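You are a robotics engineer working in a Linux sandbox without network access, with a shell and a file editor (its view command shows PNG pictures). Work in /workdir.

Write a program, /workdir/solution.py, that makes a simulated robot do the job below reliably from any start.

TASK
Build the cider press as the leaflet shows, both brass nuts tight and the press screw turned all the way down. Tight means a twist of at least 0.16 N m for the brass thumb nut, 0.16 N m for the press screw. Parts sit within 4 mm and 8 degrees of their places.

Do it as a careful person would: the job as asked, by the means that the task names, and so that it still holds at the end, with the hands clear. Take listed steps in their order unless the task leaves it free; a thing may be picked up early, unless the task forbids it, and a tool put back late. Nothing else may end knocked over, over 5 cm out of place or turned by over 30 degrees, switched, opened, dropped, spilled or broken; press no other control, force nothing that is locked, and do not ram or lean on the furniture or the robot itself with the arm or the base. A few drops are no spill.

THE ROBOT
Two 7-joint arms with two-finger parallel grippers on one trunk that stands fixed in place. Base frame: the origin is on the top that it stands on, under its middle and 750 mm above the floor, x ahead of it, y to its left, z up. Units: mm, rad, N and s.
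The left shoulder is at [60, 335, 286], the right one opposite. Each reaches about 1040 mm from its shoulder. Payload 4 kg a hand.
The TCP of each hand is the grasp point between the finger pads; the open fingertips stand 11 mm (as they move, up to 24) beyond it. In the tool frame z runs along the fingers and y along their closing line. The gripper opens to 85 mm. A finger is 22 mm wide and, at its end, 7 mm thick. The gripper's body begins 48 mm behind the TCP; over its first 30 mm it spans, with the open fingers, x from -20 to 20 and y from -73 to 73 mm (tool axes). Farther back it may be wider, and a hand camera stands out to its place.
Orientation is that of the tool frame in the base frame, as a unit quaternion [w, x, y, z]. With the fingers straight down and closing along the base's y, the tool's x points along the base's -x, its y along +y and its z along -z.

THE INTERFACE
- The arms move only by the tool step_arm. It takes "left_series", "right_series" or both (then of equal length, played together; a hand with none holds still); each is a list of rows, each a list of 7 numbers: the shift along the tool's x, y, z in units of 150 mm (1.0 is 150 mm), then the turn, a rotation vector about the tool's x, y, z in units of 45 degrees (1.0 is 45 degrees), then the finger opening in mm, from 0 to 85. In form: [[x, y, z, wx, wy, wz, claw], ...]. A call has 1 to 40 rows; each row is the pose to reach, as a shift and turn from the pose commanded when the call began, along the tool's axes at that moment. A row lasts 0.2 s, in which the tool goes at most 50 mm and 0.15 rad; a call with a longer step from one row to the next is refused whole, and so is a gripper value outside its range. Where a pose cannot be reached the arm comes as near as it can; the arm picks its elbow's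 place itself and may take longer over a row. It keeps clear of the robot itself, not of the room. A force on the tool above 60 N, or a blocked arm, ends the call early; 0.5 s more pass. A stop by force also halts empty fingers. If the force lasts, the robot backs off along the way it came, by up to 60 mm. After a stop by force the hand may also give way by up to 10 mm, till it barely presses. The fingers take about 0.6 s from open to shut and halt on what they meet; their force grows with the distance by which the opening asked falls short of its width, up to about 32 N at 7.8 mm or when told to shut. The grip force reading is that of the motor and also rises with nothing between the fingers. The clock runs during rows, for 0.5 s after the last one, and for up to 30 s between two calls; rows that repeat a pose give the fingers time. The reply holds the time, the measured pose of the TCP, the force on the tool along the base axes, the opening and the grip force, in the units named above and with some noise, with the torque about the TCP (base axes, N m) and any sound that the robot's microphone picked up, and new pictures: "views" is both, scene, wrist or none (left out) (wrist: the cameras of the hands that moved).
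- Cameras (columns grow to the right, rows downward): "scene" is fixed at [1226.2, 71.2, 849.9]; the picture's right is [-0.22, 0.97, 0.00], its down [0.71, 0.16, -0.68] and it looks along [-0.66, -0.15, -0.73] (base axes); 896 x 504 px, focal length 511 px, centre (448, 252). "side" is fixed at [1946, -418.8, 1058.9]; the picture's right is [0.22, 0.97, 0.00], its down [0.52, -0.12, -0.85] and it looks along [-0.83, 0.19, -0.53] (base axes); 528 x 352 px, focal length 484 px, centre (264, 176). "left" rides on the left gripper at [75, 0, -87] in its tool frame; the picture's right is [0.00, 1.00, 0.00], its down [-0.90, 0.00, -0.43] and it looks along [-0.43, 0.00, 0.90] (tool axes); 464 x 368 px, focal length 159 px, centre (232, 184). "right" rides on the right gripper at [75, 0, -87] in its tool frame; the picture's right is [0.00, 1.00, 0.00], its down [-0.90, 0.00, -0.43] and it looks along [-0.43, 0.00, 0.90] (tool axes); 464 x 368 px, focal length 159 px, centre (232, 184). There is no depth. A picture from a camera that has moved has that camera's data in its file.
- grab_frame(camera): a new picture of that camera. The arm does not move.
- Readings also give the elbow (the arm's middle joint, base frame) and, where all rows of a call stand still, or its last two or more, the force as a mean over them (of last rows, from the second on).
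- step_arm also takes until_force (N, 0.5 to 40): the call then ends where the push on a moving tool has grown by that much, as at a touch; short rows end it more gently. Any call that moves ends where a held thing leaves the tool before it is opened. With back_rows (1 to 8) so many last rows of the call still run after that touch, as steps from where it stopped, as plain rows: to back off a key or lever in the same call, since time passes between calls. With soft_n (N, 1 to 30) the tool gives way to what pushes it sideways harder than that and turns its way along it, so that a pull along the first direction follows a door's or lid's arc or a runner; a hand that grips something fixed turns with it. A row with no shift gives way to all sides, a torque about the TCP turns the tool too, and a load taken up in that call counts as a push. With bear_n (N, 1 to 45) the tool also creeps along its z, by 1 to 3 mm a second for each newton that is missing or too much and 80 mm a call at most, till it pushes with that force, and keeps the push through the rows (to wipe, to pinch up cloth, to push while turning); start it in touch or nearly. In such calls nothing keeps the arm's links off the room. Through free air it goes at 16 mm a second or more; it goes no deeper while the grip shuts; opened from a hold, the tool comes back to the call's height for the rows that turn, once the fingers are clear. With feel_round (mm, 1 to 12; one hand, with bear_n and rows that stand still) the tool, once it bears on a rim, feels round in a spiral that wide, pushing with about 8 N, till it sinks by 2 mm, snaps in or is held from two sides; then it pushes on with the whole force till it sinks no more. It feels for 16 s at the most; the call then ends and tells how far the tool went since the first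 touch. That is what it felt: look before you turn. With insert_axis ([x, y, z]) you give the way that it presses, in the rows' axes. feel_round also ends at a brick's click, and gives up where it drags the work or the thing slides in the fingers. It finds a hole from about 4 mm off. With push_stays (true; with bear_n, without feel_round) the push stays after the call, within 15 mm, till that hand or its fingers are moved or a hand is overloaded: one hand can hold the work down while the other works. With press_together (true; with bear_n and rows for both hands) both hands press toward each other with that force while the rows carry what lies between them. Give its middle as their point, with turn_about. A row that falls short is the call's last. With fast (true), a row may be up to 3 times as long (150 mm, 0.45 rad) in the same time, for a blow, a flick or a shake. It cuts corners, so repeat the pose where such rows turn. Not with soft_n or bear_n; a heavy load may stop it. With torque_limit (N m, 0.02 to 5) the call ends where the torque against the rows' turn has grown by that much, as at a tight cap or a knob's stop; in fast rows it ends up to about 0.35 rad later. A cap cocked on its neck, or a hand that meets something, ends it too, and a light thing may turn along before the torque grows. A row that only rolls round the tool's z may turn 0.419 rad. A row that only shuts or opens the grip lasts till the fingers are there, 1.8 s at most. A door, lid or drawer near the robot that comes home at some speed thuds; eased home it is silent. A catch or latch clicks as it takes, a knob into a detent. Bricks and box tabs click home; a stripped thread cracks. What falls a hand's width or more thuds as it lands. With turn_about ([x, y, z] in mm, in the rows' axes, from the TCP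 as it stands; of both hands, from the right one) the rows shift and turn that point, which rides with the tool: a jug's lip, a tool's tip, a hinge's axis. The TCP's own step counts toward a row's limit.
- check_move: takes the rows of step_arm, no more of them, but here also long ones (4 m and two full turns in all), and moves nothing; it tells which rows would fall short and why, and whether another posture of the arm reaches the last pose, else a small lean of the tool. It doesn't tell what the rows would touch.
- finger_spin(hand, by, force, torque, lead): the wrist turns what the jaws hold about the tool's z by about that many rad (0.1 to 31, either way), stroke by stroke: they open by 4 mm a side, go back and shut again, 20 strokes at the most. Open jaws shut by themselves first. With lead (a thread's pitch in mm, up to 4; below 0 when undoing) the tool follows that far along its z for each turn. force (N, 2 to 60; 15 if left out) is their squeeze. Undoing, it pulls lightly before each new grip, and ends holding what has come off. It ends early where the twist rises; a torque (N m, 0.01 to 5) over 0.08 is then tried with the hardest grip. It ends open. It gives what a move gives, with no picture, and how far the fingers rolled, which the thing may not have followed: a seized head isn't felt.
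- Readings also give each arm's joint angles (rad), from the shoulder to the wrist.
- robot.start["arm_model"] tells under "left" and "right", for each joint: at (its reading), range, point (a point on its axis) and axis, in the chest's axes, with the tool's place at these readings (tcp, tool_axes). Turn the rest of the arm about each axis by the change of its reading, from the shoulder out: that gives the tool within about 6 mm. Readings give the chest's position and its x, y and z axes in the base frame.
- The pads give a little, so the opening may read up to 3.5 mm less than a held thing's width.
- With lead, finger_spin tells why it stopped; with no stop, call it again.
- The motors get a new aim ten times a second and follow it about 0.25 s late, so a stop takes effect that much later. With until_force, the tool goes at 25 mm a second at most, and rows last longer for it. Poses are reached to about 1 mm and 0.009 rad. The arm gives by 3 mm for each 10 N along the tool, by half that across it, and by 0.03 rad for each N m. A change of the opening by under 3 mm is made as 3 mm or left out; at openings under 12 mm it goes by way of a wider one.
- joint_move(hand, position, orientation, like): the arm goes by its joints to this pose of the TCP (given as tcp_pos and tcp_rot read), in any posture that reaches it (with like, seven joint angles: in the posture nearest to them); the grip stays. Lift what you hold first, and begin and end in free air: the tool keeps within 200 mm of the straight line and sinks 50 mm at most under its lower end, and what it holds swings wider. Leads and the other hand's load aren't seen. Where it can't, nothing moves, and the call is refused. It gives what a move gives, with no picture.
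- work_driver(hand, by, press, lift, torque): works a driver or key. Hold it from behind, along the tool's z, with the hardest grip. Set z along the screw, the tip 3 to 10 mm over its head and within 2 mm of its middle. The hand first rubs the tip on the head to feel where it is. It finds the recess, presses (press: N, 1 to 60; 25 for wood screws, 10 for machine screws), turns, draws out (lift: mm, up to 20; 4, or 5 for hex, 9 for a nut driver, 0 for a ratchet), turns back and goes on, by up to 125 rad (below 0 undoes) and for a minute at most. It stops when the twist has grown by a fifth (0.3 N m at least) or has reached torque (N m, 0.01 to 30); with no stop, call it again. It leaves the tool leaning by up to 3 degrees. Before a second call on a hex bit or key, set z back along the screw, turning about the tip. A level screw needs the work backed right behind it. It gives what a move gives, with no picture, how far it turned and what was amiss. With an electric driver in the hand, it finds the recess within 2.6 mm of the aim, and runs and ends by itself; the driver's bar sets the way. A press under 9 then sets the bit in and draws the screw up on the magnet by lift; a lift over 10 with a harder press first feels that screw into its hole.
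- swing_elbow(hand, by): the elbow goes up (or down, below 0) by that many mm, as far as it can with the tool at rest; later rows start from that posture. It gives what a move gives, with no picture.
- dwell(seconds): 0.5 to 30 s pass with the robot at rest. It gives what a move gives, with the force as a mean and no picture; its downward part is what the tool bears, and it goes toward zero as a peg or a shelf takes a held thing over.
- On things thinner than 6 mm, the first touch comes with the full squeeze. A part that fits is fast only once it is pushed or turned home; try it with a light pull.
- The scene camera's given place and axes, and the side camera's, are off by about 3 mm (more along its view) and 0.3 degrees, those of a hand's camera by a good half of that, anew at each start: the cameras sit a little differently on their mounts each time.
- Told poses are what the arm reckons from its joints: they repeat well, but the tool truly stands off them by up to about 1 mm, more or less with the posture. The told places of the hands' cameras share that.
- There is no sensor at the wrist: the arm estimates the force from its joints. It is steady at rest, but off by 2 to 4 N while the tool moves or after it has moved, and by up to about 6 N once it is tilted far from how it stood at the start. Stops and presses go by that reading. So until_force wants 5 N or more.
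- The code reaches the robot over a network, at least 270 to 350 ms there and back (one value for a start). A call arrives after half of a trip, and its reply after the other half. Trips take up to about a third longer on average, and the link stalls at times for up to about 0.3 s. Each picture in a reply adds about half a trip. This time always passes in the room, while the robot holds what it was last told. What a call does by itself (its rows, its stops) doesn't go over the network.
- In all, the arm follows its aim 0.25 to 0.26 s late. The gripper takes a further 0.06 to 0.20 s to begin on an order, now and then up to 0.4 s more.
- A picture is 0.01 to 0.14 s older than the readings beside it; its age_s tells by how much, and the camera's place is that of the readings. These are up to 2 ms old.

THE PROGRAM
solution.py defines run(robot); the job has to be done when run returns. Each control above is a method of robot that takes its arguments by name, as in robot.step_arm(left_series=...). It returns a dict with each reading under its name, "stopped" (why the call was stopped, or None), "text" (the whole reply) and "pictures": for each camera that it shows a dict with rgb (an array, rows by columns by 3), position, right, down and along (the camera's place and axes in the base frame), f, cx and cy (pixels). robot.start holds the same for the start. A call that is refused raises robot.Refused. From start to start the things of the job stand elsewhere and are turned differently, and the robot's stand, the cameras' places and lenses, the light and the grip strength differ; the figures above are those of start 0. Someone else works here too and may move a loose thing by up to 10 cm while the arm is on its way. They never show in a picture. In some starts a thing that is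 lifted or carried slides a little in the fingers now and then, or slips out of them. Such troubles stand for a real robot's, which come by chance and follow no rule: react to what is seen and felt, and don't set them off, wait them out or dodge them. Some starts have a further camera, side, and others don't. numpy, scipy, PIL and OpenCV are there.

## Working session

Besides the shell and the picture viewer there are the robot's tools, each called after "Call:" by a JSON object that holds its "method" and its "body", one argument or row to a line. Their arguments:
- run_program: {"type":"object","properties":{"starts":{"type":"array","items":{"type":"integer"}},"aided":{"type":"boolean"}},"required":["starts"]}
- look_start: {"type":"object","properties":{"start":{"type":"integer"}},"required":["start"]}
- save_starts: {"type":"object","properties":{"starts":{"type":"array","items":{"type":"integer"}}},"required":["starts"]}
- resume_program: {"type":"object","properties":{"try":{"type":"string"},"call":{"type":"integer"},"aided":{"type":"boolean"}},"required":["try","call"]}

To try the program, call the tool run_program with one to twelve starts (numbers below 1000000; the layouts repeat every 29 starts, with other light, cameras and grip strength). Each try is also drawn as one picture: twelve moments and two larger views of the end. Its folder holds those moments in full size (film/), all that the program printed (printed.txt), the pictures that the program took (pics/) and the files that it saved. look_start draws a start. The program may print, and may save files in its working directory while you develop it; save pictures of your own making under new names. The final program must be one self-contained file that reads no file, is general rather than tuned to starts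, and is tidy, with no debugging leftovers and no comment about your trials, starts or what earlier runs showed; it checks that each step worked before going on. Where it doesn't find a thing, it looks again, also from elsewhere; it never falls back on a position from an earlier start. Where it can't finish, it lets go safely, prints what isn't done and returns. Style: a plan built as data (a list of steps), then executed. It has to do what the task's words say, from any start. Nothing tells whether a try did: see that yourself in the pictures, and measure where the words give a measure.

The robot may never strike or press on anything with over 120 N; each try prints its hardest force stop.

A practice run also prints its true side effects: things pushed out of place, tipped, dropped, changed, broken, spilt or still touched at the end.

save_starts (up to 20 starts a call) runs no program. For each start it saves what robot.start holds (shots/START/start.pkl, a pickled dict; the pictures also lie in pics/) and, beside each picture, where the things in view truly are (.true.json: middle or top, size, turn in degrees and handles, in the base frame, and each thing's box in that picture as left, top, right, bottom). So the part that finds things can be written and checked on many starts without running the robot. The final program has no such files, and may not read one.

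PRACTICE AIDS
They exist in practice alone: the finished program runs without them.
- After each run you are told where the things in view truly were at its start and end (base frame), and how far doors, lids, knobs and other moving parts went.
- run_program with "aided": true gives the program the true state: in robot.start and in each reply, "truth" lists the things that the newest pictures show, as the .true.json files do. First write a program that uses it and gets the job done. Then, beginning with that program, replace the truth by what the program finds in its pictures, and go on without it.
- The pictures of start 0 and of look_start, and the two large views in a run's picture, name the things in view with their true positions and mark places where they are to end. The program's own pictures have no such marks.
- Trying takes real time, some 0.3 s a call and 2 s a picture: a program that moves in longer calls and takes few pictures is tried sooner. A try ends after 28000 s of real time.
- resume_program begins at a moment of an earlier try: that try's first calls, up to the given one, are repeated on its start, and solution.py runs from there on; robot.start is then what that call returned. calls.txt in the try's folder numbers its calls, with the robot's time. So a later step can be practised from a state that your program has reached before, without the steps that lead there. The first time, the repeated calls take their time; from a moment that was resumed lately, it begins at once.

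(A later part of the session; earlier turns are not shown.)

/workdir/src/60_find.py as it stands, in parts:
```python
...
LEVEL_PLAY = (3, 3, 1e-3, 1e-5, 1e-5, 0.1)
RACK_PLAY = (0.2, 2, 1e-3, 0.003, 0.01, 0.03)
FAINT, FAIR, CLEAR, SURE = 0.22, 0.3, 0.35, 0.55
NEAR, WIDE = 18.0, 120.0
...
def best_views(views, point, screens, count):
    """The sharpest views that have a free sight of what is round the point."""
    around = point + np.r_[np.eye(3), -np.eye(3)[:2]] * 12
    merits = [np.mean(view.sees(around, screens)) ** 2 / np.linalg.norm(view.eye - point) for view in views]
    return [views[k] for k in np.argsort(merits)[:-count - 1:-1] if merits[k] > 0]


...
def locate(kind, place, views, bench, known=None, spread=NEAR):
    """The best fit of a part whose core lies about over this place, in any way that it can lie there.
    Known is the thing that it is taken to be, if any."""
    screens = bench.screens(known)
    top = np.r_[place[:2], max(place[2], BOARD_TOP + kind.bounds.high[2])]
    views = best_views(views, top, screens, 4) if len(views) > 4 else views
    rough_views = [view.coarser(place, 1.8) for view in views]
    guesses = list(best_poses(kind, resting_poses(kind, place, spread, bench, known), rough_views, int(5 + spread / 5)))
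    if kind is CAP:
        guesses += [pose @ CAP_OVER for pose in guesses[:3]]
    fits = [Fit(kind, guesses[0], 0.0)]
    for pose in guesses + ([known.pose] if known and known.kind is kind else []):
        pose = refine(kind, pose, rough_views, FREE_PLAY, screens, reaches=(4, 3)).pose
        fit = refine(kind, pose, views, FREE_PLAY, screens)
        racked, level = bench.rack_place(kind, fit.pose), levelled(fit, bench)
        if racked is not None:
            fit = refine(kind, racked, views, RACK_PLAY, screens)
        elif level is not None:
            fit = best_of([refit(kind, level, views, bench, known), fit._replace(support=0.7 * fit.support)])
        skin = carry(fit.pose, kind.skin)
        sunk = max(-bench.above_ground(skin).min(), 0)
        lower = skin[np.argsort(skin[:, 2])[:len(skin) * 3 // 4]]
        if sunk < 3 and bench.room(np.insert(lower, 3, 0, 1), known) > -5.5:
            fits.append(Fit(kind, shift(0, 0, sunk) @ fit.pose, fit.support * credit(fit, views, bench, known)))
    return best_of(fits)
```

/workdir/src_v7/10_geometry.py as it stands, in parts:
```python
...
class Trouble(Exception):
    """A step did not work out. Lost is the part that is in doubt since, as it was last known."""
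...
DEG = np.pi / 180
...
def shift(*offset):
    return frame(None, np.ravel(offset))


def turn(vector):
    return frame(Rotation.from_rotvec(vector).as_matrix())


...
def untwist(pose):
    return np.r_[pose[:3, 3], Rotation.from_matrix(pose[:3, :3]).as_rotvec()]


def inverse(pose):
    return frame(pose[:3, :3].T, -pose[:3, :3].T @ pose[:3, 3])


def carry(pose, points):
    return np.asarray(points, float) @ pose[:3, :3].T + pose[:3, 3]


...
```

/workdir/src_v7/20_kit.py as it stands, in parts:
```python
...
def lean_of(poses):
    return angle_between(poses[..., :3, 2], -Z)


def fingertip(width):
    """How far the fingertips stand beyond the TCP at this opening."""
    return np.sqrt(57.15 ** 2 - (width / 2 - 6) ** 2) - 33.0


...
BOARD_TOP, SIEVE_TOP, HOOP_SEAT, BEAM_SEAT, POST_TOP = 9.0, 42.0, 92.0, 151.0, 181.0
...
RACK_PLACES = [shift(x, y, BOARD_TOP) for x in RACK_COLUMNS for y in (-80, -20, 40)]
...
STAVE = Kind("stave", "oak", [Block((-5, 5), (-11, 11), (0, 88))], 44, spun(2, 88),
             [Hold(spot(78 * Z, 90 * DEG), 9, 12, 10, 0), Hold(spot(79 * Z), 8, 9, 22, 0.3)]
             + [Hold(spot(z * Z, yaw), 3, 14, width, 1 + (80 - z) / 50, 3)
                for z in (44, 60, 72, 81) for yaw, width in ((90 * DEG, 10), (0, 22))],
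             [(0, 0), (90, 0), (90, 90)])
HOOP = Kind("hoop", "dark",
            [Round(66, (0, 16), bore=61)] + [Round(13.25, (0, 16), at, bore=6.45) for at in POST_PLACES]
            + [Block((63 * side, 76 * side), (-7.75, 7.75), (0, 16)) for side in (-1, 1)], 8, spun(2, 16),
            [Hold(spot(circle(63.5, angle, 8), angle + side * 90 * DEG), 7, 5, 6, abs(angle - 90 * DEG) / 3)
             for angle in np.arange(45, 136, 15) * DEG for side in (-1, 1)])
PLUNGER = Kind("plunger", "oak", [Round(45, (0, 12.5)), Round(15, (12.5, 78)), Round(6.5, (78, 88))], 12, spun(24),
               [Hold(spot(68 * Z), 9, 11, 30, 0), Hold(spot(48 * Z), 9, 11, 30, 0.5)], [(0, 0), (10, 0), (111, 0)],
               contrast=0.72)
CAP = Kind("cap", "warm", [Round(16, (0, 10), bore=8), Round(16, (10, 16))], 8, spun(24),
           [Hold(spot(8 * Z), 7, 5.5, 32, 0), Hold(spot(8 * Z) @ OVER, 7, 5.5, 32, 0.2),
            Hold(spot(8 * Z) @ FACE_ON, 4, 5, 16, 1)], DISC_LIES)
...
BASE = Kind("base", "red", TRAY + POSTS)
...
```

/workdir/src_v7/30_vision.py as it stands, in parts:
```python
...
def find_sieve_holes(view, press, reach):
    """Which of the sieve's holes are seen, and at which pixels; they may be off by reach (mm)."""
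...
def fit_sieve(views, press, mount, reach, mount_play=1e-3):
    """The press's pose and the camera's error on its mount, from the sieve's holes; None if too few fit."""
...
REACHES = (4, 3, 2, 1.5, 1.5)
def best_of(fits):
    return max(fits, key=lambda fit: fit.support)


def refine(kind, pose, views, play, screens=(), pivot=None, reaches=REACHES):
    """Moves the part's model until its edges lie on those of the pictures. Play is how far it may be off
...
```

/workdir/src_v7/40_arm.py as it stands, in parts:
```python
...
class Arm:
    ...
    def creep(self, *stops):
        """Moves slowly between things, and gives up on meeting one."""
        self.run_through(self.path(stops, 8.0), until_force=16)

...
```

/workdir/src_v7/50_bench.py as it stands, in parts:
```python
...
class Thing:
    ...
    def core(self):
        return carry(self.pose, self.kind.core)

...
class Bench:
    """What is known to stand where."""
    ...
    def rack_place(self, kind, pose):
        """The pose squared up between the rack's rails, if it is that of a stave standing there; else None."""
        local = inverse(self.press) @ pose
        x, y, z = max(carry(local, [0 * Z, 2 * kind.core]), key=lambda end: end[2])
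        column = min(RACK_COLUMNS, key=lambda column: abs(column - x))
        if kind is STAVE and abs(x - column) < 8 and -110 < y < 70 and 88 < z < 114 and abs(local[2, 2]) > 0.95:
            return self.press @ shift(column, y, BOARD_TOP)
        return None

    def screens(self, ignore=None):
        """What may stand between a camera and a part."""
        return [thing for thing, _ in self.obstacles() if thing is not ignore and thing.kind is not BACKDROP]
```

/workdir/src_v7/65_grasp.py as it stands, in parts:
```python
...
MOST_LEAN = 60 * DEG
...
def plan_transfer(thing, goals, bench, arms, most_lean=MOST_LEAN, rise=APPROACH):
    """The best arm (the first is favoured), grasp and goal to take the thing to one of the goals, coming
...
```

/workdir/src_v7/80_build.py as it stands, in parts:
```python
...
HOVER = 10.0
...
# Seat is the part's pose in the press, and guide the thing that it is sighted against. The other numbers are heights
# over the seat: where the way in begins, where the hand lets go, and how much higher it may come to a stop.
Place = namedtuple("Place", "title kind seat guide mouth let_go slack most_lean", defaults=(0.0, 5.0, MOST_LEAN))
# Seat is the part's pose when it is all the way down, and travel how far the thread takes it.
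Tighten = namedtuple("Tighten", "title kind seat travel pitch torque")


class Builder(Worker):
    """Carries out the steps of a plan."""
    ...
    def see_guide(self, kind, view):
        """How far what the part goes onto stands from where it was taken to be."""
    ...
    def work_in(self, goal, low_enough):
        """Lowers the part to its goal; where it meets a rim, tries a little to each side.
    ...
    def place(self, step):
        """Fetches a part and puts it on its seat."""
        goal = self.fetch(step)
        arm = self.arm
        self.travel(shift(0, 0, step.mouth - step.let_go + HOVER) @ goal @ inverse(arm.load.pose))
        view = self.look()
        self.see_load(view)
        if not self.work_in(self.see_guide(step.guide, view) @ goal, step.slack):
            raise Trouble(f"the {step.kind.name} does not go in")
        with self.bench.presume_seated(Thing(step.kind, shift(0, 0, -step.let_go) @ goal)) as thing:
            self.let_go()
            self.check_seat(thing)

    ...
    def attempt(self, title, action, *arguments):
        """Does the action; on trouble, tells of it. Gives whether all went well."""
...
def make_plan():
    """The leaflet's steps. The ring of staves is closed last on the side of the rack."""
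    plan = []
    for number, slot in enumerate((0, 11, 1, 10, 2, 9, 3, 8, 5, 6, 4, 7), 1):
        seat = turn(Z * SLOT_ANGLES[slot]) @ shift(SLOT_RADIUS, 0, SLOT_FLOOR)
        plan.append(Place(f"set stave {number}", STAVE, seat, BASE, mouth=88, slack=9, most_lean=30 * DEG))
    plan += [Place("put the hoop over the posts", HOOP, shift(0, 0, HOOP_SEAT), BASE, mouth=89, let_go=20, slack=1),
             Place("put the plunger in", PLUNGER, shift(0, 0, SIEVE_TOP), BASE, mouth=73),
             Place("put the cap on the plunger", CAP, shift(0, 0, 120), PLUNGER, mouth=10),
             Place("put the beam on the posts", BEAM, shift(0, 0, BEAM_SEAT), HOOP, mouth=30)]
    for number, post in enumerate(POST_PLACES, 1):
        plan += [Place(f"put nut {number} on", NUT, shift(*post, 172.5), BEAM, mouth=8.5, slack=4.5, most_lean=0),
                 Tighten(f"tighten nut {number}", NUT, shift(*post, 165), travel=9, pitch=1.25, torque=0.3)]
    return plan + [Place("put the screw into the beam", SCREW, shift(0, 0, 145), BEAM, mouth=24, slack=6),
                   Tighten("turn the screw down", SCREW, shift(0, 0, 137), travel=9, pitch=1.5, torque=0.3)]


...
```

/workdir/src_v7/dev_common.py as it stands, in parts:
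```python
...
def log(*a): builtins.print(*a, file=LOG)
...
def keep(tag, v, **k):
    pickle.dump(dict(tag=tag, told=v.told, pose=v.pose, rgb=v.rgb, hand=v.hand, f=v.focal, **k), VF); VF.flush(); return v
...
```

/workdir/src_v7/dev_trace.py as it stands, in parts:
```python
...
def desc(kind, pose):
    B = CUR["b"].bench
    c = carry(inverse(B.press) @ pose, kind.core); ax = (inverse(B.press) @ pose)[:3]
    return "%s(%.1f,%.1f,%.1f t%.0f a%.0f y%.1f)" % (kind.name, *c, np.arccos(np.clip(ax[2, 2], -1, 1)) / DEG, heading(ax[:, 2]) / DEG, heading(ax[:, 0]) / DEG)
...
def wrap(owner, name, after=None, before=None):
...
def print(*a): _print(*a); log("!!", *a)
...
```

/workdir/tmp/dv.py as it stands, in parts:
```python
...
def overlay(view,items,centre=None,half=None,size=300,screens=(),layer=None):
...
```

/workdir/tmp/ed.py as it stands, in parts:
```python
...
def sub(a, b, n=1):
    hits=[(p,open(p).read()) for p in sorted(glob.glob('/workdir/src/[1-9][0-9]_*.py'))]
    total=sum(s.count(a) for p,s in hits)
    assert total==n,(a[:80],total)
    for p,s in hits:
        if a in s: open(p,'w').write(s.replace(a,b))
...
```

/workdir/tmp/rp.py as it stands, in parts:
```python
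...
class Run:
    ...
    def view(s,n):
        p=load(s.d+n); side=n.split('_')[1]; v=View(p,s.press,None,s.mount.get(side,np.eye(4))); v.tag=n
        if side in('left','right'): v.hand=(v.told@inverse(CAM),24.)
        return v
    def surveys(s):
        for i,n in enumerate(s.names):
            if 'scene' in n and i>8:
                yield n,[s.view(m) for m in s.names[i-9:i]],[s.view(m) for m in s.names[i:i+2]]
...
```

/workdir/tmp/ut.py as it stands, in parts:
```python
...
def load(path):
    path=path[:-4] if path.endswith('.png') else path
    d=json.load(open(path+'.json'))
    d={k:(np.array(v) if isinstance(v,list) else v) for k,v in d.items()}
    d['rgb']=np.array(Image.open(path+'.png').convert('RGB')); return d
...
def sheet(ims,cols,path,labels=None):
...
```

View /workdir/tmp/a.png

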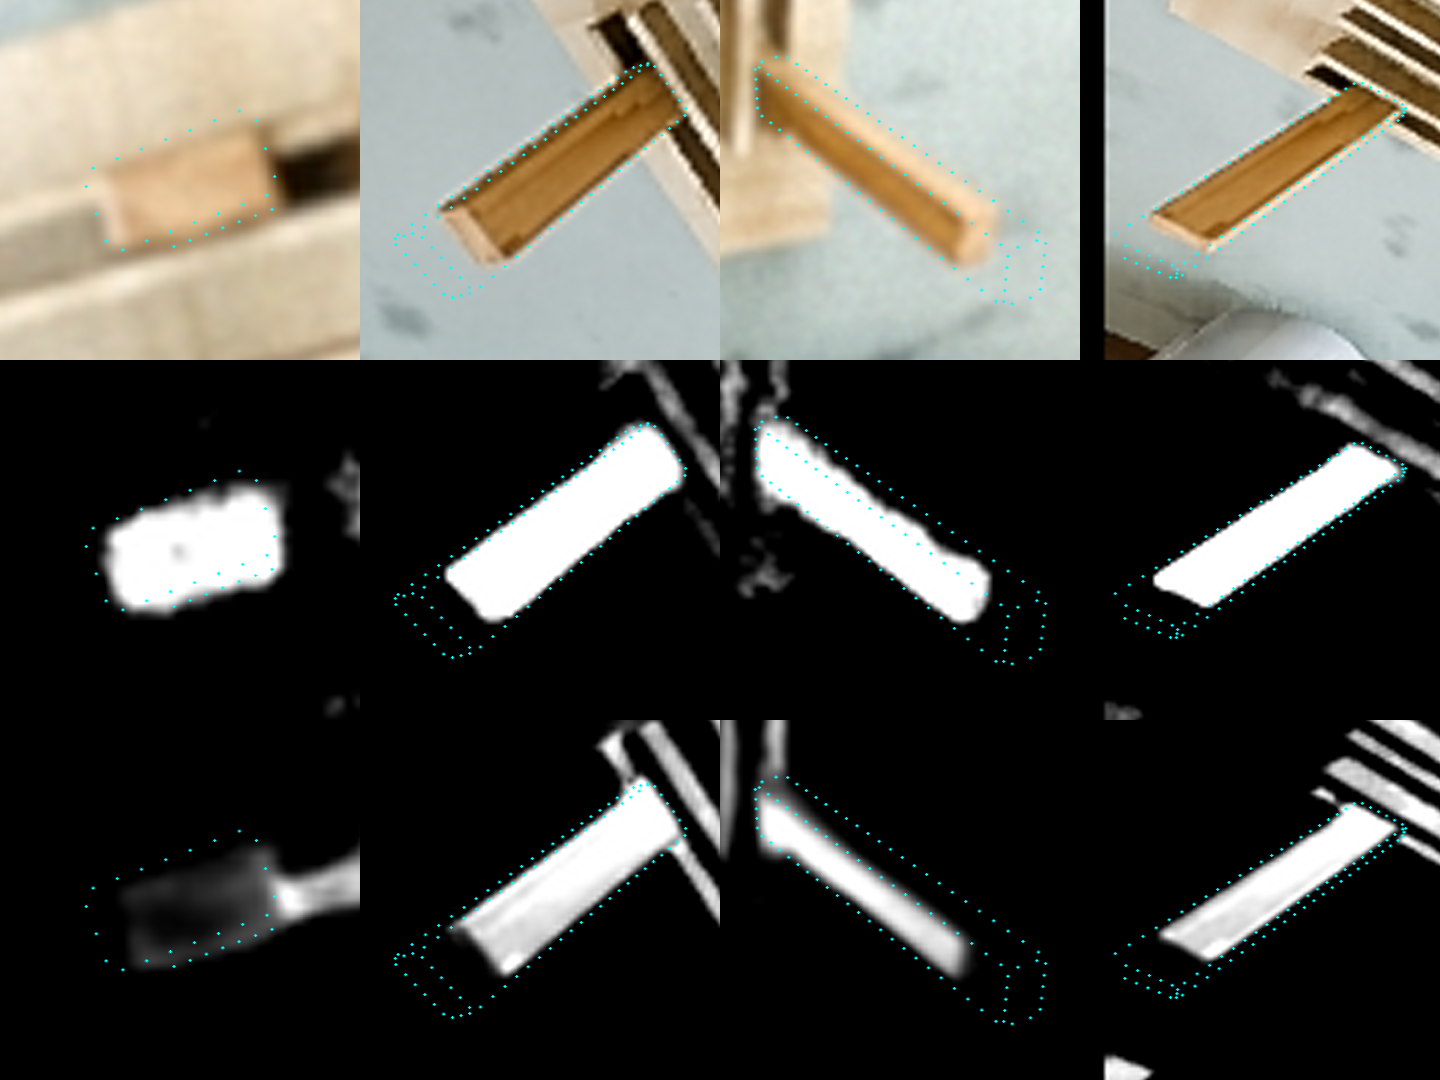

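```bash
cd /workdir/tmp; grep -n "^RAILS" -A3 ../src/20_kit.py; grep -n "rack_place" ../src/[1-9]*.py; python - <<'E'
from ed import *
sub("abs(x - column) < 8 and","abs(x - column) < 13 and")
sub("            fit = refine(kind, racked, views, RACK_PLAY, screens)\n","            fit = best_of(refine(kind, racked @ lean, views, RACK_PLAY, screens) for lean in RACK_LEANS)\n")
sub("FAINT, FAIR, CLEAR, SURE =","RACK_LEANS = [shift(9 * Z) @ turn(Y * lean * DEG) @ shift(-9 * Z) for lean in (0, 6.7, -6.7)]\nFAINT, FAIR, CLEAR, SURE =")
E
cat > rp2.py <<'E'
from rp import *
R=Run('037_start112'); B=Bench(); B.press=R.press
tgt=carry(B.press@RACK_PLACES[-1],STAVE.core)
for n,V,F in R.surveys():
    if int(n.split('_')[0])<1300:
        f=locate(STAVE,np.r_[tgt[:2],0],V,B); print(n,desc(B,f),"%.2f"%f.support)
        if n.startswith('531'):
            sheet([overlay(v,[(STAVE,f.pose)],size=360) for v in best_views(V,tgt+44*Z,B.screens(),4)],4,'a.png'); keep=f
n,V,F=next(R.surveys()); B.loose=[Thing(STAVE,B.press@p) for p in RACK_PLACES]
for t in B.loose:
    f=locate(STAVE,np.r_[t.core[:2],0],V,B,t); print(desc(B,f),"%.2f"%f.support)
s=pickle.load(open('/workdir/shots/25/start.pkl','rb'))
class Rb: start=s
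b=Builder(Rb,make_plan()); b.bench=B; th=Thing(STAVE,keep.pose); B.loose=[th]
B.seated=[Thing(STAVE,B.press@st.seat) for st in b.to_do[:11]]; st=b.to_do[11]
tr=plan_transfer(th,B.press@st.seat@STAVE.fits,B,b.arms,st.most_lean,st.mouth+HOVER)
print(tr and (tr.arm.side,tr.width,tr.opening,lean_of(th.pose@tr.grasp)/DEG,lean_of(tr.goal@tr.grasp)/DEG))
E
OMP_NUM_THREADS=1 timeout 400 python -u rp2.py
```

```text
61:RAILS = [Block((x + 5.5 * side, x + 11 * side), (-110, 70), (9, 22)) for x in RACK_COLUMNS for side in (-1, 1)]
62-
63-OVER_RACK = Block((-385, -210), (-115, 75), (-50, 200))
64-BARE_BOARD = plane_grid(np.arange(-390, 391, 15), np.arange(-145, 126, 15)).reshape(-1, 3) + BOARD_TOP * Z
../src/50_bench.py:92:    def rack_place(self, kind, pose):
../src/60_find.py:173:    if bench.rack_place(thing.kind, thing.pose) is None:
../src/60_find.py:205:    if kind is STAVE and bench.rack_place(kind, fit.pose) is None:
../src/60_find.py:229:        racked, level = bench.rack_place(kind, fit.pose), levelled(fit, bench)
../src/80_build.py:37:            if bench.rack_place(thing.kind, thing.pose) is not None:
../src/80_build.py:56:        if self.bench.rack_place(thing.kind, thing.pose) is None:
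075_scene stave(-365.0,40.1,53.0 t0 a7 y0.1) 0.56
268_scene stave(-369.0,39.6,53.3 t7 a180 y-0.1) 0.46
531_scene stave(-369.1,40.4,53.3 t7 a-180 y0.5) 0.53
700_scene stave(-369.1,40.4,53.3 t6 a-180 y0.3) 0.50
852_scene stave(-369.1,24.7,53.3 t7 a179 y-0.8) 0.31
976_scene stave(-369.1,40.3,53.3 t7 a179 y-1.0) 0.57
1104_scene stave(-369.0,40.3,53.3 t7 a180 y-0.3) 0.53
1243_scene stave(-369.1,40.7,53.3 t7 a-180 y0.5) 0.55
stave(-239.0,-79.7,53.0 t0 a-53 y0.9) 0.50
stave(-239.0,-20.2,53.0 t0 a0 y0.4) 0.56
stave(-238.9,39.7,53.0 t0 a-1 y0.4) 0.53
stave(-281.0,-79.4,53.0 t0 a126 y-0.2) 0.53
stave(-281.0,-20.3,53.0 t0 a0 y0.4) 0.51
stave(-281.0,40.1,53.0 t0 a2 y0.9) 0.57
stave(-322.9,-79.8,53.0 t0 a6 y-0.4) 0.57
stave(-323.0,-20.2,53.0 t0 a4 y0.5) 0.52
stave(-323.0,40.2,53.0 t0 a-2 y0.6) 0.55
stave(-364.9,-79.5,53.0 t0 a-2 y-1.2) 0.63
stave(-365.0,-19.9,53.0 t0 a8 y0.6) 0.61
stave(-365.0,40.1,53.0 t0 a8 y0.2) 0.61
('left', np.int64(10), np.int64(24), np.float64(6.783393681357224), np.float64(0.00011459347208369784))
```

View /workdir/tmp/a.png

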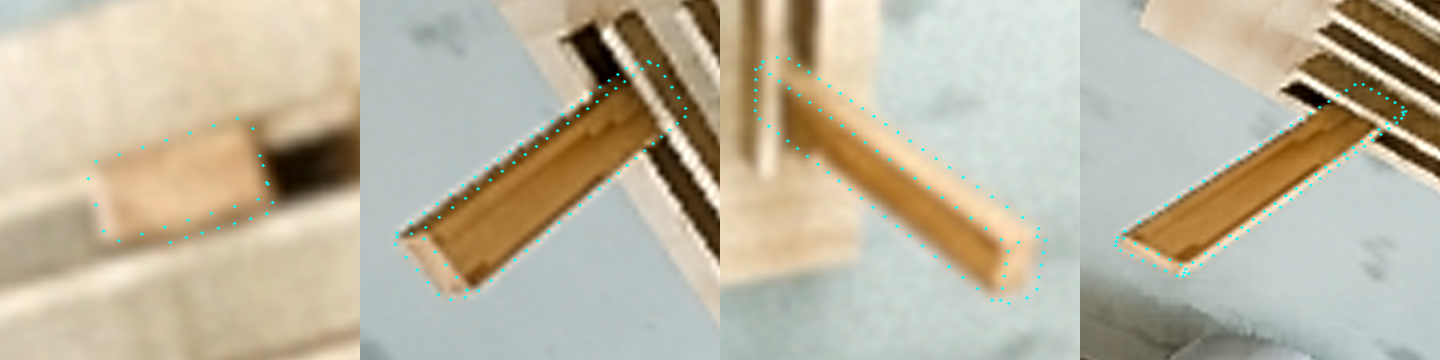

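```bash
cd /workdir/tmp; grep -n "^PLUNGER\|^CAP" -A4 ../src/20_kit.py; cat > rp3.py <<'E'
from rp import *
R=Run('037_start102'); B=Bench(); B.press=R.press
N=R.names[-42:]
V=[R.view(n) for n in N]
c=carry(B.press,120*Z)
V=[v for v in V if np.linalg.norm((v.hand[0][:3,3]-c)[:2])<100]
P=B.press@shift(0,0,SIEVE_TOP); C=B.press@shift(0,0,120)
sheet([overlay(v,[(CAP,C)],centre=c,half=75,size=380) for v in V],4,'a.png',[v.tag for v in V])
for v in V:
    f=refine(PLUNGER,P,[v],LEVEL_PLAY); g=refine(CAP,C,[v],LEVEL_PLAY); print(v.tag,carry(inverse(B.press),v.hand[0][:3,3]),desc(B,f),"%.2f"%f.support,desc(B,g),"%.2f"%g.support)
E
OMP_NUM_THREADS=1 timeout 400 python -u rp3.py
```

```text
122:PLUNGER = Kind("plunger", "oak", [Round(45, (0, 12.5)), Round(15, (12.5, 78)), Round(6.5, (78, 88))], 12, spun(24),
123-               [Hold(spot(68 * Z), 9, 11, 30, 0), Hold(spot(48 * Z), 9, 11, 30, 0.5)], [(0, 0), (10, 0), (111, 0)],
124-               contrast=0.72)
125:CAP = Kind("cap", "warm", [Round(16, (0, 10), bore=8), Round(16, (10, 16))], 8, spun(24),
126-           [Hold(spot(8 * Z), 7, 5.5, 32, 0), Hold(spot(8 * Z) @ OVER, 7, 5.5, 32, 0.2),
127-            Hold(spot(8 * Z) @ FACE_ON, 4, 5, 16, 1)], DISC_LIES)
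128-BEAM = Kind("beam", "red",
129-            [Round(17, (0, 18), bore=7.75)] + [Round(12.75, (0, 14), at, bore=4.25) for at in POST_PLACES]
311_left [  0.26  -0.09 207.04] plunger(0.9,0.3,54.0 t0 a95 y-0.0) 0.13 cap(-1.5,3.8,128.0 t0 a43 y-0.0) 0.24
320_left [ -3.45   0.91 172.81] plunger(-2.0,0.3,54.0 t0 a-161 y-0.0) 0.63 cap(0.8,1.8,128.0 t0 a53 y-0.0) 0.20
339_right [ -4.11  -3.63 162.92] plunger(-2.6,0.2,54.0 t0 a-167 y0.0) 0.39 cap(-1.8,1.5,128.0 t0 a-170 y-0.0) 0.21
344_right [-21.18 -12.26 188.7 ] plunger(-2.8,0.1,54.0 t0 a16 y0.0) 0.33 cap(-3.6,-0.1,128.0 t0 a130 y-0.0) 0.67
361_left [  0.74   0.16 216.98] plunger(-1.6,-0.2,54.0 t0 a2 y0.0) 0.14 cap(0.0,-0.2,128.0 t0 a97 y0.0) 0.10
367_left [  3.63   0.37 221.8 ] plunger(-2.3,-0.3,54.0 t0 a-129 y0.0) 0.28 cap(1.2,3.9,128.0 t0 a-95 y0.0) 0.12
405_left [-84.68  -0.81 217.89] plunger(-2.6,0.5,54.0 t0 a2 y0.0) 0.29 cap(-2.0,0.3,128.0 t0 a170 y-0.0) 0.14
411_left [-84.79   0.85 244.53] plunger(-2.4,0.4,54.0 t0 a11 y0.0) 0.30 cap(-2.4,-0.8,128.0 t0 a-161 y0.0) 0.10
413_left [-85.33  -0.77 244.92] plunger(-1.9,0.8,54.0 t0 a-100 y-0.0) 0.23 cap(1.2,2.0,128.0 t0 a67 y0.0) 0.20
423_left [-86.36   0.51 234.65] plunger(-0.4,1.0,54.0 t0 a-66 y-0.0) 0.21 cap(-1.3,0.3,128.0 t0 a-120 y-0.0) 0.24
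459_left [ 85.55  -0.12 218.35] plunger(-1.0,-0.8,54.0 t0 a-171 y0.0) 0.10 cap(-0.6,-0.4,128.0 t0 a-142 y0.0) 0.21
470_left [ 87.5   -0.14 245.37] plunger(2.6,0.0,54.0 t0 a-23 y-0.0) 0.29 cap(-0.0,-0.4,128.0 t0 a112 y-0.0) 0.15
472_left [ 86.58   0.33 244.58] plunger(2.8,0.0,54.0 t0 a-66 y-0.0) 0.33 cap(2.0,-1.5,128.0 t0 a90 y-0.0) 0.20
482_left [ 85.64   0.57 235.82] plunger(-2.1,-0.8,54.0 t0 a157 y-0.0) 0.27 cap(-2.3,-0.6,128.0 t0 a-133 y-0.0) 0.26
502_right [ -1.58  17.01 238.68] plunger(0.3,-0.9,54.0 t0 a-74 y0.0) 0.11 cap(-2.7,2.8,128.0 t0 a-64 y-0.0) 0.18
507_right [ -0.75  55.84 228.67] plunger(-2.7,2.6,54.0 t0 a172 y-0.0) 0.21 cap(-2.9,0.3,128.0 t0 a162 y-0.0) 0.26
510_right [ -0.92  -0.66 256.39] plunger(-3.1,0.9,54.0 t0 a161 y-0.0) 0.25 cap(-0.3,1.0,128.0 t0 a130 y-0.0) 0.13
519_right [ -0.45  -1.59 248.13] plunger(-2.8,-1.2,54.0 t0 a-164 y-0.0) 0.12 cap(-3.8,-1.4,128.0 t0 a-120 y0.0) 0.22
```

View /workdir/tmp/a.png

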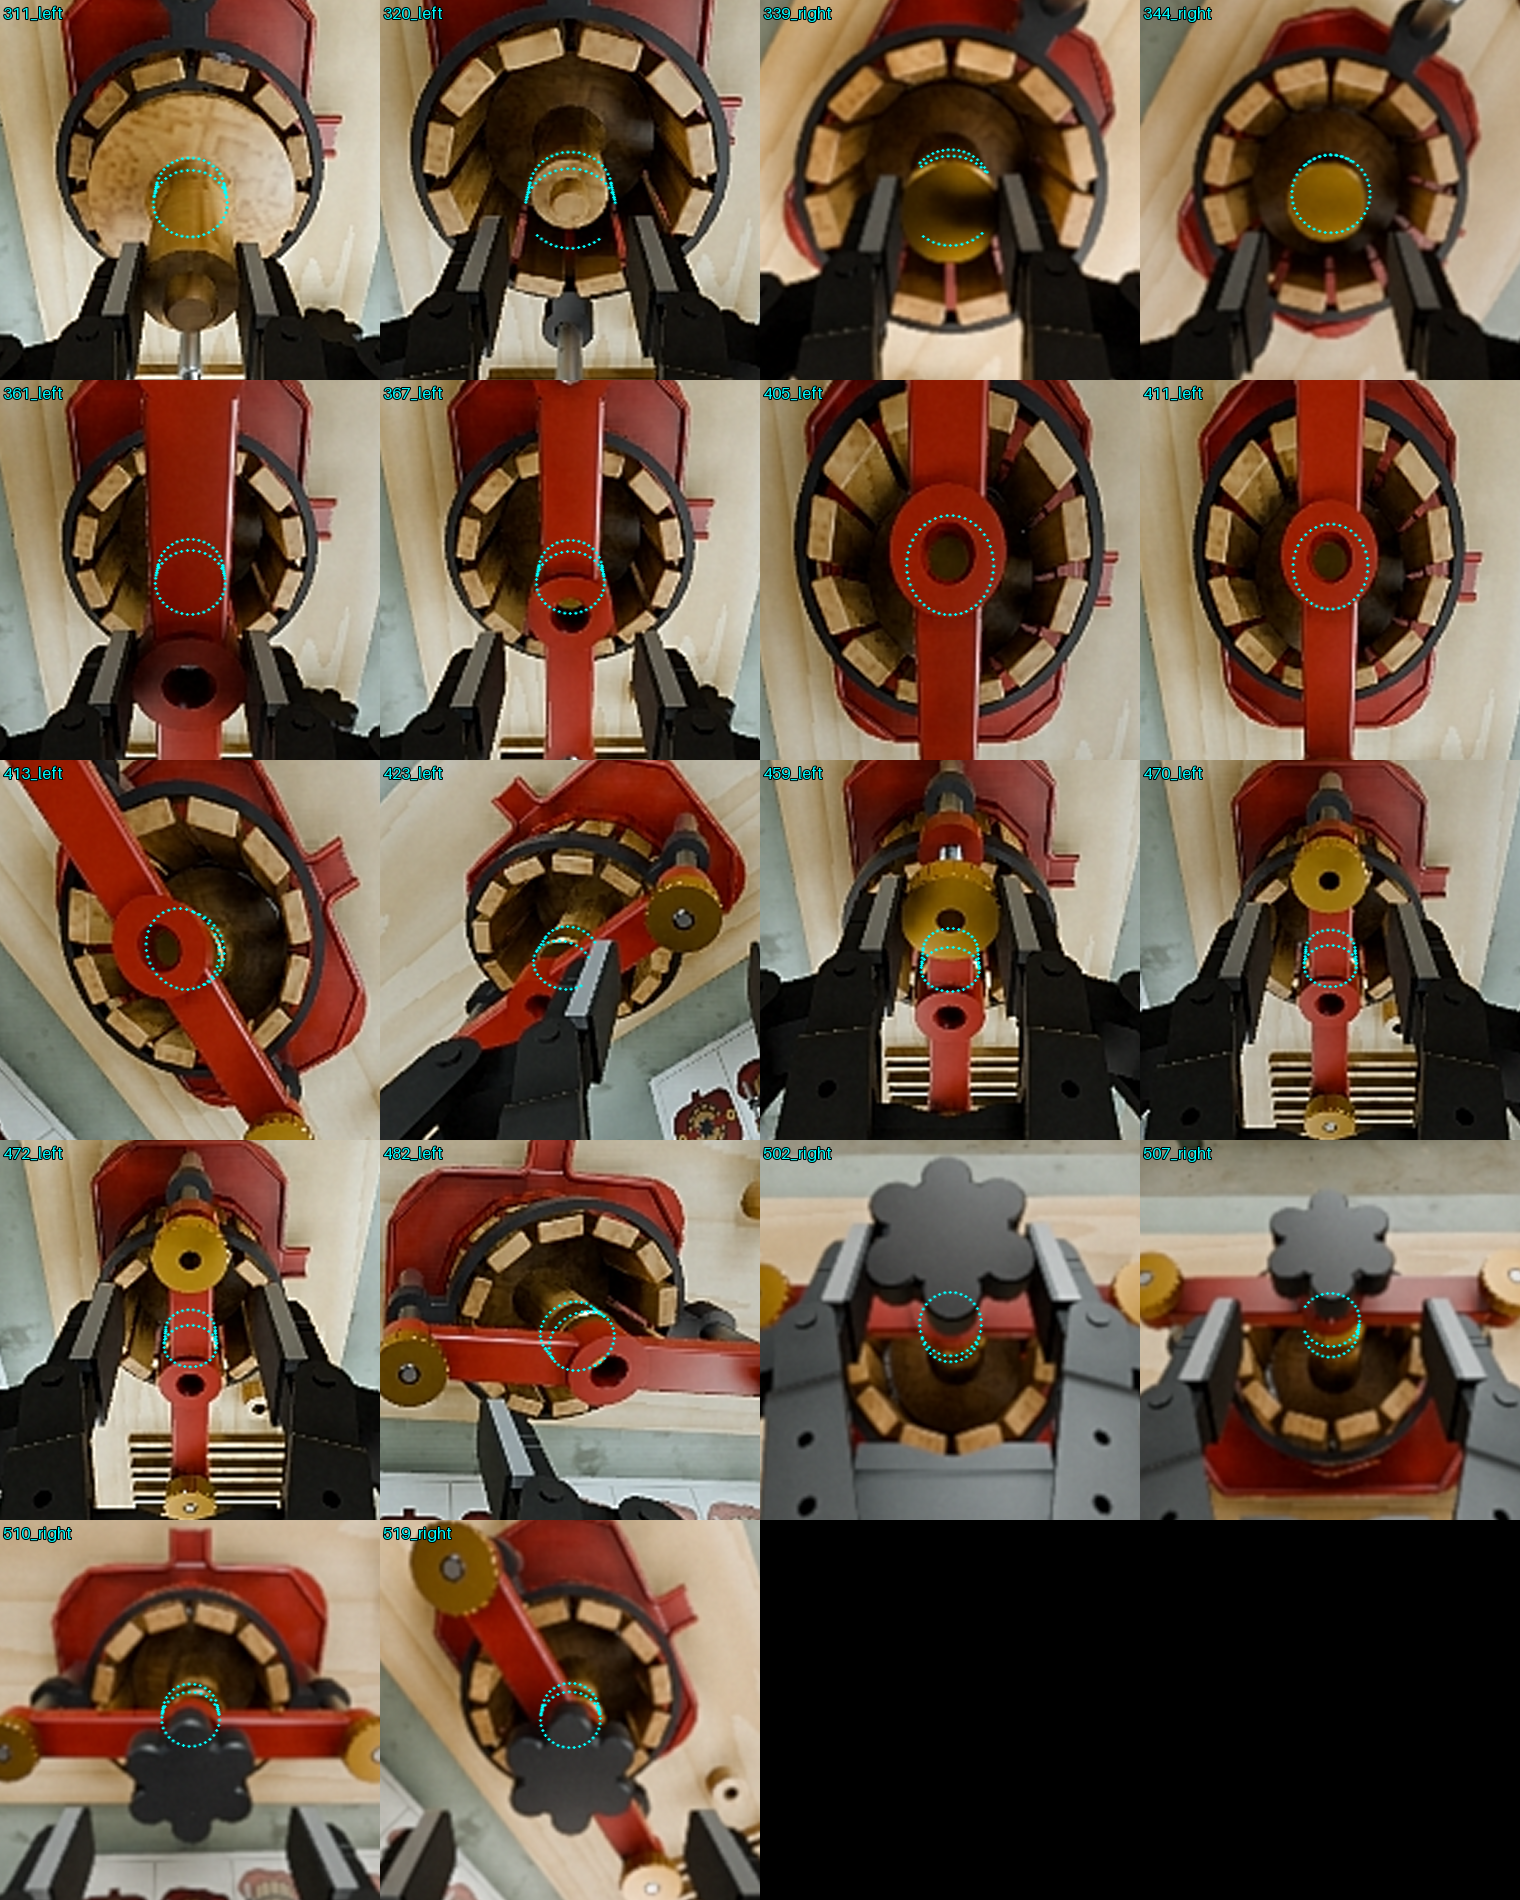

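```bash
cd /workdir/tmp; sed -n 308,321p ../runs/037_start102/calls.txt; cat > rp4.py <<'E'
from rp import *
R=Run('037_start102'); B=Bench(); B.press=R.press
v=R.view('311_left'); v.hand=(v.hand[0],30.)
s=fit_sieve([v],B.press,R.mount['left'],5); print('sieve',s and untwist(inverse(B.press)@s[0]),len(find_sieve_holes(v,B.press,5)[0]))
P=B.press@shift(0,0,SIEVE_TOP+83); pads=v.hand[0]@shift(0,0,fingertip(30)-8)
F=[refine(PLUNGER,P,[v],(1.5,.3,1e-2,1e-3,.02,1e-3),pivot=pads,reaches=r) for r in (REACHES,(7,5)+REACHES)]
for f in F: print(desc(B,f),f.support)
H=B.press@shift(0,0,HOOP_SEAT); st=[Thing(STAVE,B.press@s.seat) for s in make_plan()[:12]]
h=refine(HOOP,H,[v],LEVEL_PLAY,B.screens()+st+[Thing(PLUNGER,P)]); print(desc(B,h),h.support)
sheet([overlay(v,[(PLUNGER,p)],size=500) for p in (P,F[0].pose,F[1].pose)],3,'a.png')
E
OMP_NUM_THREADS=1 timeout 400 python -u rp4.py; for f in ../runs/0{27,28,31,32}_*/log.txt; do echo $f $(sed -n '/== put the plunger/,/== put the cap/p' $f | grep "see_load\|sieve\|feel\|see_seated" | cut -c1-70 | sed 's/plunger//; s/  */ /g' | tr '\n' '|'); done | cut -c1-420
```

```text
308 842.6 s step_arm
309 844.1 s step_arm
310 846.8 s step_arm
311 851.1 s step_arm
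312 853.2 s step_arm
313 854.3 s step_arm
314 855.7 s step_arm
315 859.9 s step_arm
316 861.2 s step_arm
317 864.0 s step_arm
318 865.0 s step_arm
319 869.4 s step_arm
320 871.7 s step_arm
321 872.8 s step_arm
sieve None 13
plunger(1.4,-0.2,137.0 t1 a1 y-0.0) 0.5211810412379169
plunger(1.4,-0.2,137.0 t1 a1 y-0.0) 0.5223211094113971
hoop(0.4,0.4,100.0 t0 a95 y0.7) 0.6794527903478015
../runs/027_start11/log.txt see_load sup 0.50 d [ 0.38 -0.23 0. ] [ 0.01 -0.09 -0. ] | see_load sup 0.49 d [ 0.38 -0.23 0. ] [ 0.01 -0.09 -0. ] | sieve [0.72 0.67 2.24]| feel touch [ 0.64 0.2 42. ] left 6.0 F [0.1, 0.5, 1.8]| see_seated sup 0.43 d [0.18 0.36 0. ] [0.12 0.2 0. ] 1|
../runs/027_start12/log.txt see_load sup 0.50 d [ 0.66 -0.18 -0. ] [ 0.01 -0.15 0. ] | see_load sup 0.50 d [ 0.66 -0.18 -0. ] [ 0.01 -0.15 0. ] | sieve None| feel touch [-0.52 -0.3 42. ] left 6.0 F [-0.5, -1.7, 1.3]| see_seated sup 0.42 d [-0.2 -0.22 0. ] [0.07 0.07 0. ] 1|
../runs/027_start13/log.txt see_load sup 0.35 d [ 0.97 -0.08 0. ] [ 0. -0.28 -0. ] | see_load sup 0.36 d [ 0.98 -0.09 0. ] [ 0. -0.31 -0. ] | sieve None| feel touch [ 0.42 -0.21 42.1 ] left 6.1 F [-0.1, 1.2, -2.1]| see_seated sup 0.28 d [-0.49 -0.17 0. ] [ 0.07 -0.03 -0. | see_seated sup 0.29 d [-0.37 -0.54 0.59] [ 0.01 -0.17 0. | see_seated sup 0.29 d [-0.39 -0.5 -2.88] [ 0. -0.17 0. | see_seated sup 0.27 d [-0.4 -0
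../runs/027_start19/log.txt see_load sup 0.42 d [1.35 0.14 0. ] [-0. -0.11 0. ] 1| see_load sup 0.42 d [1.36 0.14 0. ] [-0. -0.11 0. ] 1| sieve None| feel touch [-0.5 -0.49 42. ] left 6.0 F [-0.5, 2.3, 0.4]| see_seated sup 0.37 d [-0.83 -0.38 0. ] [0.06 0. 0. ] 1|
../runs/027_start23/log.txt see_load sup 0.41 d [ 2.57 -0.11 -0. ] [ 0. 0.18 -0. ] | see_load sup 0.41 d [ 2.55 -0.11 -0. ] [ 0. 0.16 -0. ] | sieve None| feel touch [ 0.16 -0.32 41.79] left 5.8 F [0.9, -1.5, 0.5]| see_seated sup 0.25 d [-0.8 -0.62 0. ] [ 0.12 -0.02 -0.01| see_seated sup 0.38 d [-0.19 -0.59 1.06] [-0.14 -0.06 -0. | see_seated sup 0.37 d [-0.19 -0.58 -2.52] [-0.16 -0.04 -0. | see_seated sup 0.36 d [-0.
../runs/027_start75/log.txt see_load sup 0.39 d [ 1.71 0.16 -0. ] [-0. -0.18 -0. ] | see_load sup 0.39 d [ 1.72 0.17 -0. ] [-0. -0.18 -0. ] | sieve None| feel touch [-0.61 -0.24 41.71] left 5.7 F [-0.9, -0.9, -0.1]| see_seated sup 0.30 d [-1.06 -0.29 0. ] [ 0.09 -0.04 0. |
../runs/028_start14/log.txt see_load sup 0.57 d [ 1.02 -0.06 -0. ] [ 0. -0.16 0. ] | see_load sup 0.57 d [ 1.02 -0.05 -0. ] [ 0. -0.18 0. ] | sieve None| feel touch [ 0.39 0.57 41.51] left 5.5 F [-0.2, -0.1, 1.2]| see_seated sup 0.54 d [0.03 0.19 0. ] [-0.18 0.03 -0. ] 1|
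../runs/028_start15/log.txt see_load sup 0.62 d [-0.15 -0.06 -0. ] [ 0. -0.5 0. ] 1| see_load sup 0.63 d [-0.15 -0.05 -0. ] [ 0. -0.5 0. ] 1| sieve None| feel touch [ -0.26 -0.72 114. ] left 78.0 F [-1.9, 0.4, 1.2]| feel touch [ 1.28 -1.43 113.6 ] left 77.6 F [-0.5, -0.8, 0.5]| feel touch [ -1.24 1.22 114. ] left 78.0 F [-1.0, -1.4, 1.2]| feel touch [ 2.25 -0.79 41.51] left 5.5 F [-2.7, -0.6, -0.2]| see_seated sup 0.
../runs/028_start16/log.txt see_load sup 0.57 d [0.29 0.07 0. ] [-0. -0.13 0. ] 1| see_load sup 0.56 d [0.28 0.08 0. ] [-0. -0.15 0. ] 1| sieve None| feel touch [ 0.24 0.16 41.4 ] left 5.4 F [0.3, -1.2, 1.6]| see_seated sup 0.50 d [0.02 0.05 0. ] [-0.12 0.11 0. ] 1|
../runs/028_start18/log.txt see_load sup 0.62 d [ 0.22 -0.14 -0. ] [ 0.01 -0.13 0. ] | see_load sup 0.62 d [ 0.23 -0.14 -0. ] [ 0.01 -0.14 0. ] | sieve None| feel touch [ 0.66 -0.26 42.2 ] left 6.2 F [0.8, 0.3, 1.0]| see_seated sup 0.67 d [0.2 0.35 0. ] [-0.06 0.16 0. ] 1|
../runs/028_start20/log.txt see_load sup 0.65 d [1.21 0.11 0. ] [-0. 0.1 -0. ] 1| see_load sup 0.65 d [1.2 0.11 0. ] [-0. 0.1 -0. ] 1| sieve None| feel touch [-0.19 0.36 43.4 ] left 7.4 F [-0.4, 0.7, 1.1]| see_seated sup 0.61 d [-0.83 -0.07 0. ] [ 0.05 0.08 -0. |
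../runs/028_start26/log.txt see_load sup 0.56 d [-0.75 -0.15 0. ] [ 0. -0.21 -0. ] | see_load sup 0.55 d [-0.77 -0.15 0. ] [ 0. -0.24 -0. ] | sieve None| feel touch [-0.41 -0.14 41.8 ] left 5.8 F [-0.2, 1.8, -0.1]| see_seated sup 0.55 d [-0.43 -0.08 0. ] [-0.01 0.08 0. |
../runs/031_start21/log.txt see_load sup 0.62 d [-0.51 -0.17 -0. ] [ 0. -0.27 0. ] | see_load sup 0.62 d [-0.5 -0.16 -0. ] [ 0. -0.28 0. ] | sieve None| feel touch [-0.71 -0.47 41.8 ] left 5.8 F [0.9, -2.6, 2.7]| see_seated sup 0.57 d [-0.64 -0.4 0. ] [-0.05 0.07 -0. |
../runs/031_start22/log.txt see_load sup 0.54 d [ 0.96 -0.05 -0. ] [ 0. -0.51 0. ] | see_load sup 0.55 d [ 0.96 -0.04 0. ] [ 0. -0.49 0. ] | sieve None| feel touch [ 0.36 0.4 42.01] left 6.0 F [-1.2, 1.9, 1.3]| see_seated sup 0.44 d [-0.53 0.35 0. ] [ 0.08 -0.01 0. |
../runs/031_start25/log.txt
../runs/031_start27/log.txt see_load sup 0.64 d [-0.04 0.04 0. ] [-0. -0.67 -0. ] | see_load sup 0.64 d [-0.05 0.04 0. ] [-0. -0.67 -0. ] | sieve None| feel touch [ 0.06 -0.46 42.1 ] left 6.1 F [-0.8, -3.3, 4.1]| see_seated sup 0.68 d [-0.14 -0.32 0. ] [0.11 0.15 0. ] 1|
../runs/031_start28/log.txt see_load sup 0.72 d [-0.75 0.06 -0. ] [-0. -0.21 -0. ] | see_load sup 0.71 d [-0.73 0.05 -0. ] [-0. -0.19 -0. ] | sieve None| feel touch [-0.54 0.21 42.3 ] left 6.3 F [-1.5, 0.2, 1.4]| see_seated sup 0.51 d [-0.61 -0.05 0. ] [ 0.14 -0.01 0. |
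../runs/031_start53/log.txt see_load sup 0.64 d [ 0.05 0. -0. ] [-0. -0.25 -0. ] | see_load sup 0.64 d [ 0.05 0.01 -0. ] [-0. -0.26 -0. ] | sieve None| feel touch [ 0.36 0.65 42. ] left 6.0 F [-0.2, 2.2, 0.9]| see_seated sup 0.56 d [-0.04 0.16 0. ] [0.14 0.17 0. ] 1|
../runs/032_start30/log.txt see_load sup 0.63 d [ 1.29 -0.2 0. ] [ 0.01 0.07 -0. ] | see_load sup 0.62 d [ 1.29 -0.2 0. ] [ 0.01 0.06 -0. ] | sieve None| feel touch [ 0.29 0.17 41.9 ] left 5.9 F [2.0, 2.2, 2.4]| see_seated sup 0.60 d [-0.25 0.15 0. ] [0.1 0.12 0. ] 1|
../runs/032_start31/log.txt see_load sup 0.59 d [ 0.41 -0.06 -0. ] [ 0. -0.73 0. ] | see_load sup 0.59 d [ 0.44 -0.06 -0. ] [ 0. -0.73 0. ] | sieve None| feel touch [ 0.71 -0.12 42.01] left 6.0 F [-3.0, -0.5, 2.6]| see_seated sup 0.51 d [-0.94 -0.24 0. ] [-0.02 0.02 -0. |
../runs/032_start32/log.txt see_load sup 0.59 d [ 0.34 -0.25 0. ] [ 0.01 -0.56 -0. ] | see_load sup 0.59 d [ 0.32 -0.24 0. ] [ 0.01 -0.55 0. ] | sieve None| feel touch [ 0.63 0.09 41.9 ] left 5.9 F [1.7, 0.8, 1.8]| see_seated sup 0.54 d [-0.42 0.15 0. ] [-0. 0.04 0. |
../runs/032_start34/log.txt see_load sup 0.69 d [ 0.2 -0.01 0. ] [0. 0.15 0. ] 1| see_load sup 0.69 d [ 0.19 -0.01 0. ] [0. 0.16 0. ] 1| sieve None| feel touch [-0.01 -0.41 42.1 ] left 6.1 F [-1.3, 0.2, 0.2]| see_seated sup 0.53 d [-0.14 -0.01 0. ] [ 0.09 0.09 -0. |
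../runs/032_start37/log.txt see_load sup 0.50 d [ 1.9 -0.08 -0. ] [ 0. -0.15 0. ] | see_load sup 0.49 d [ 1.88 -0.08 -0. ] [ 0. -0.14 0. ] | sieve None| feel touch [-0.02 -0.1 41.91] left 5.9 F [-0.2, 1.6, 1.7]| see_seated sup 0.36 d [-0.32 -0.28 0. ] [-0.02 0.02 0. |
../runs/032_start54/log.txt see_load sup 0.46 d [-0.08 -0.08 -0. ] [ 0. -0.78 0. ] | see_load sup 0.46 d [-0.07 -0.08 -0. ] [ 0. -0.77 0. ] | sieve None| feel touch [ 0.98 0.07 42.01] left 6.0 F [-0.9, -0.6, 0.8]| see_seated sup 0.46 d [-0.53 -0.21 0. ] [ 0.05 0.02 -0. |
```

```bash
cd /workdir/tmp; grep -n "def creep" -A28 ../src/40_arm.py; python - <<'E'
from ed import *
sub('''        if not self.work_in(self.see_guide(step.guide, view) @ goal, step.slack):
            raise Trouble(f"the {step.kind.name} does not go in")
''','''        sighted = self.see_guide(step.guide, view) @ goal
        if not self.work_in(sighted, step.slack):
            raise Trouble(f"the {step.kind.name} does not go in")
        if step.has_play:
            arm.creep(shift(0, 0, 6) @ arm.aim)
            self.work_in(sighted, step.slack)
''')
sub('''# over the seat: where the way in begins, where the hand lets go, and how much higher it may come to a stop.
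Place = namedtuple("Place", "title kind seat guide mouth let_go slack most_lean", defaults=(0.0, 5.0, MOST_LEAN))
''','''# over the seat: where the way in begins, where the hand lets go, and how much higher it may come to a stop.
# A part that has play on its seat is brought back to the middle once it is in.
Place = namedtuple("Place", "title kind seat guide mouth let_go slack most_lean has_play",
                   defaults=(0.0, 5.0, MOST_LEAN, False))
''')
sub('SIEVE_TOP), BASE, mouth=73),','SIEVE_TOP), HOOP, mouth=73, has_play=True),')
E
cd ..; cat src/dev_common.py | head -50; cat > src/dev_stock.py <<'E'
wrap(G, "find_press", lambda f, p, t, views: log("PRESS", len(views), untwist(f.pose), f.support))
def trial(b):
    b.attempt("take stock", b.take_stock)
E
./build.sh common trace stock
```

```text
173:    def creep(self, *stops):
174-        """Moves slowly between things, and gives up on meeting one."""
175-        self.run_through(self.path(stops, 8.0), until_force=16)
176-
177-    def feel(self, stop, force=7):
178-        """Moves on to a light touch; tells whether there was one."""
179-        return self.play(self.path([stop], 3.0), until_force=force)
180-
181-    def grip(self, opening):
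182-        self.opening = opening
183-        self.play([self.aim])
184-
185-    def lift_elbow(self):
186-        sag = self.posture(self.pose).elbow[2] - self.elbow[2]
187-        if sag > 15:
188-            self.follow(self.robot.swing_elbow(hand=self.side, by=float(min(sag, 200))), self.aim)
189-
190-    def is_tangled(self):
191-        """Whether the joints stand otherwise than posture takes them to."""
192-        return min(self.joints[1] + 0.2, self.joints[3], self.joints[5]) < 0 or np.abs(self.joints[[2, 4]]).max() > 2.3
193-
194-    def pose_at(self, joints):
195-        model, pose = self.model, self.chest
196-        for point, axis, angle in zip(model["point"], model["axis"], joints - model["at"]):
197-            pose = pose @ shift(point) @ turn(axis * angle) @ shift(-point)
198-        return pose @ frame(model["tool_axes"].T, model["tcp"])
199-
200-    def go_by_joints(self, joints):
201-        pose = self.pose_at(joints)

import pickle, time
np.set_printoptions(precision=2, suppress=True, linewidth=200)
LOG = open("log.txt", "w", buffering=1)
import builtins, traceback
def log(*a): builtins.print(*a, file=LOG)
VF = open("views.pkl", "wb")
def keep(tag, v, **k):
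    pickle.dump(dict(tag=tag, told=v.told, pose=v.pose, rgb=v.rgb, hand=v.hand, f=v.focal, **k), VF); VF.flush(); return v
def dump():
    import resource
    r = resource.getrusage(resource.RUSAGE_SELF); log("cpu %.0fs mem %.0f MB" % (r.ru_utime + r.ru_stime, r.ru_maxrss / 1024))
cv2.setNumThreads(1)
READINGS = ("time_s", "left_", "right_", "chest ")
class Proxy:
    def __init__(self, robot, first=0):
        self.r, self.n, self.Refused = robot, first, robot.Refused
        self.start = dict(robot.start)
        self.truth = self.start.get("truth")
    def __getattr__(self, name):
        def call(**k):
            out = getattr(self.r, name)(**k)
            self.n += 1
            if out.get("pictures"): self.truth = out.get("truth")
            extra = [l for l in out["text"].split("\n") if l and not l.startswith(READINGS) and "joints allow" not in l and "stops so far" not in l and "changed by as much" not in l and "hardest press" not in l and l != "taken" and "push on" not in l]
            if extra: log("   #%d %s t=%s" % (self.n, name, out.get("time_s")), " | ".join(extra)[:420])
            return out
        return call
def rel(press, pose): return untwist(inverse(press) @ pose) * [1,1,1,1/DEG,1/DEG,1/DEG]
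```

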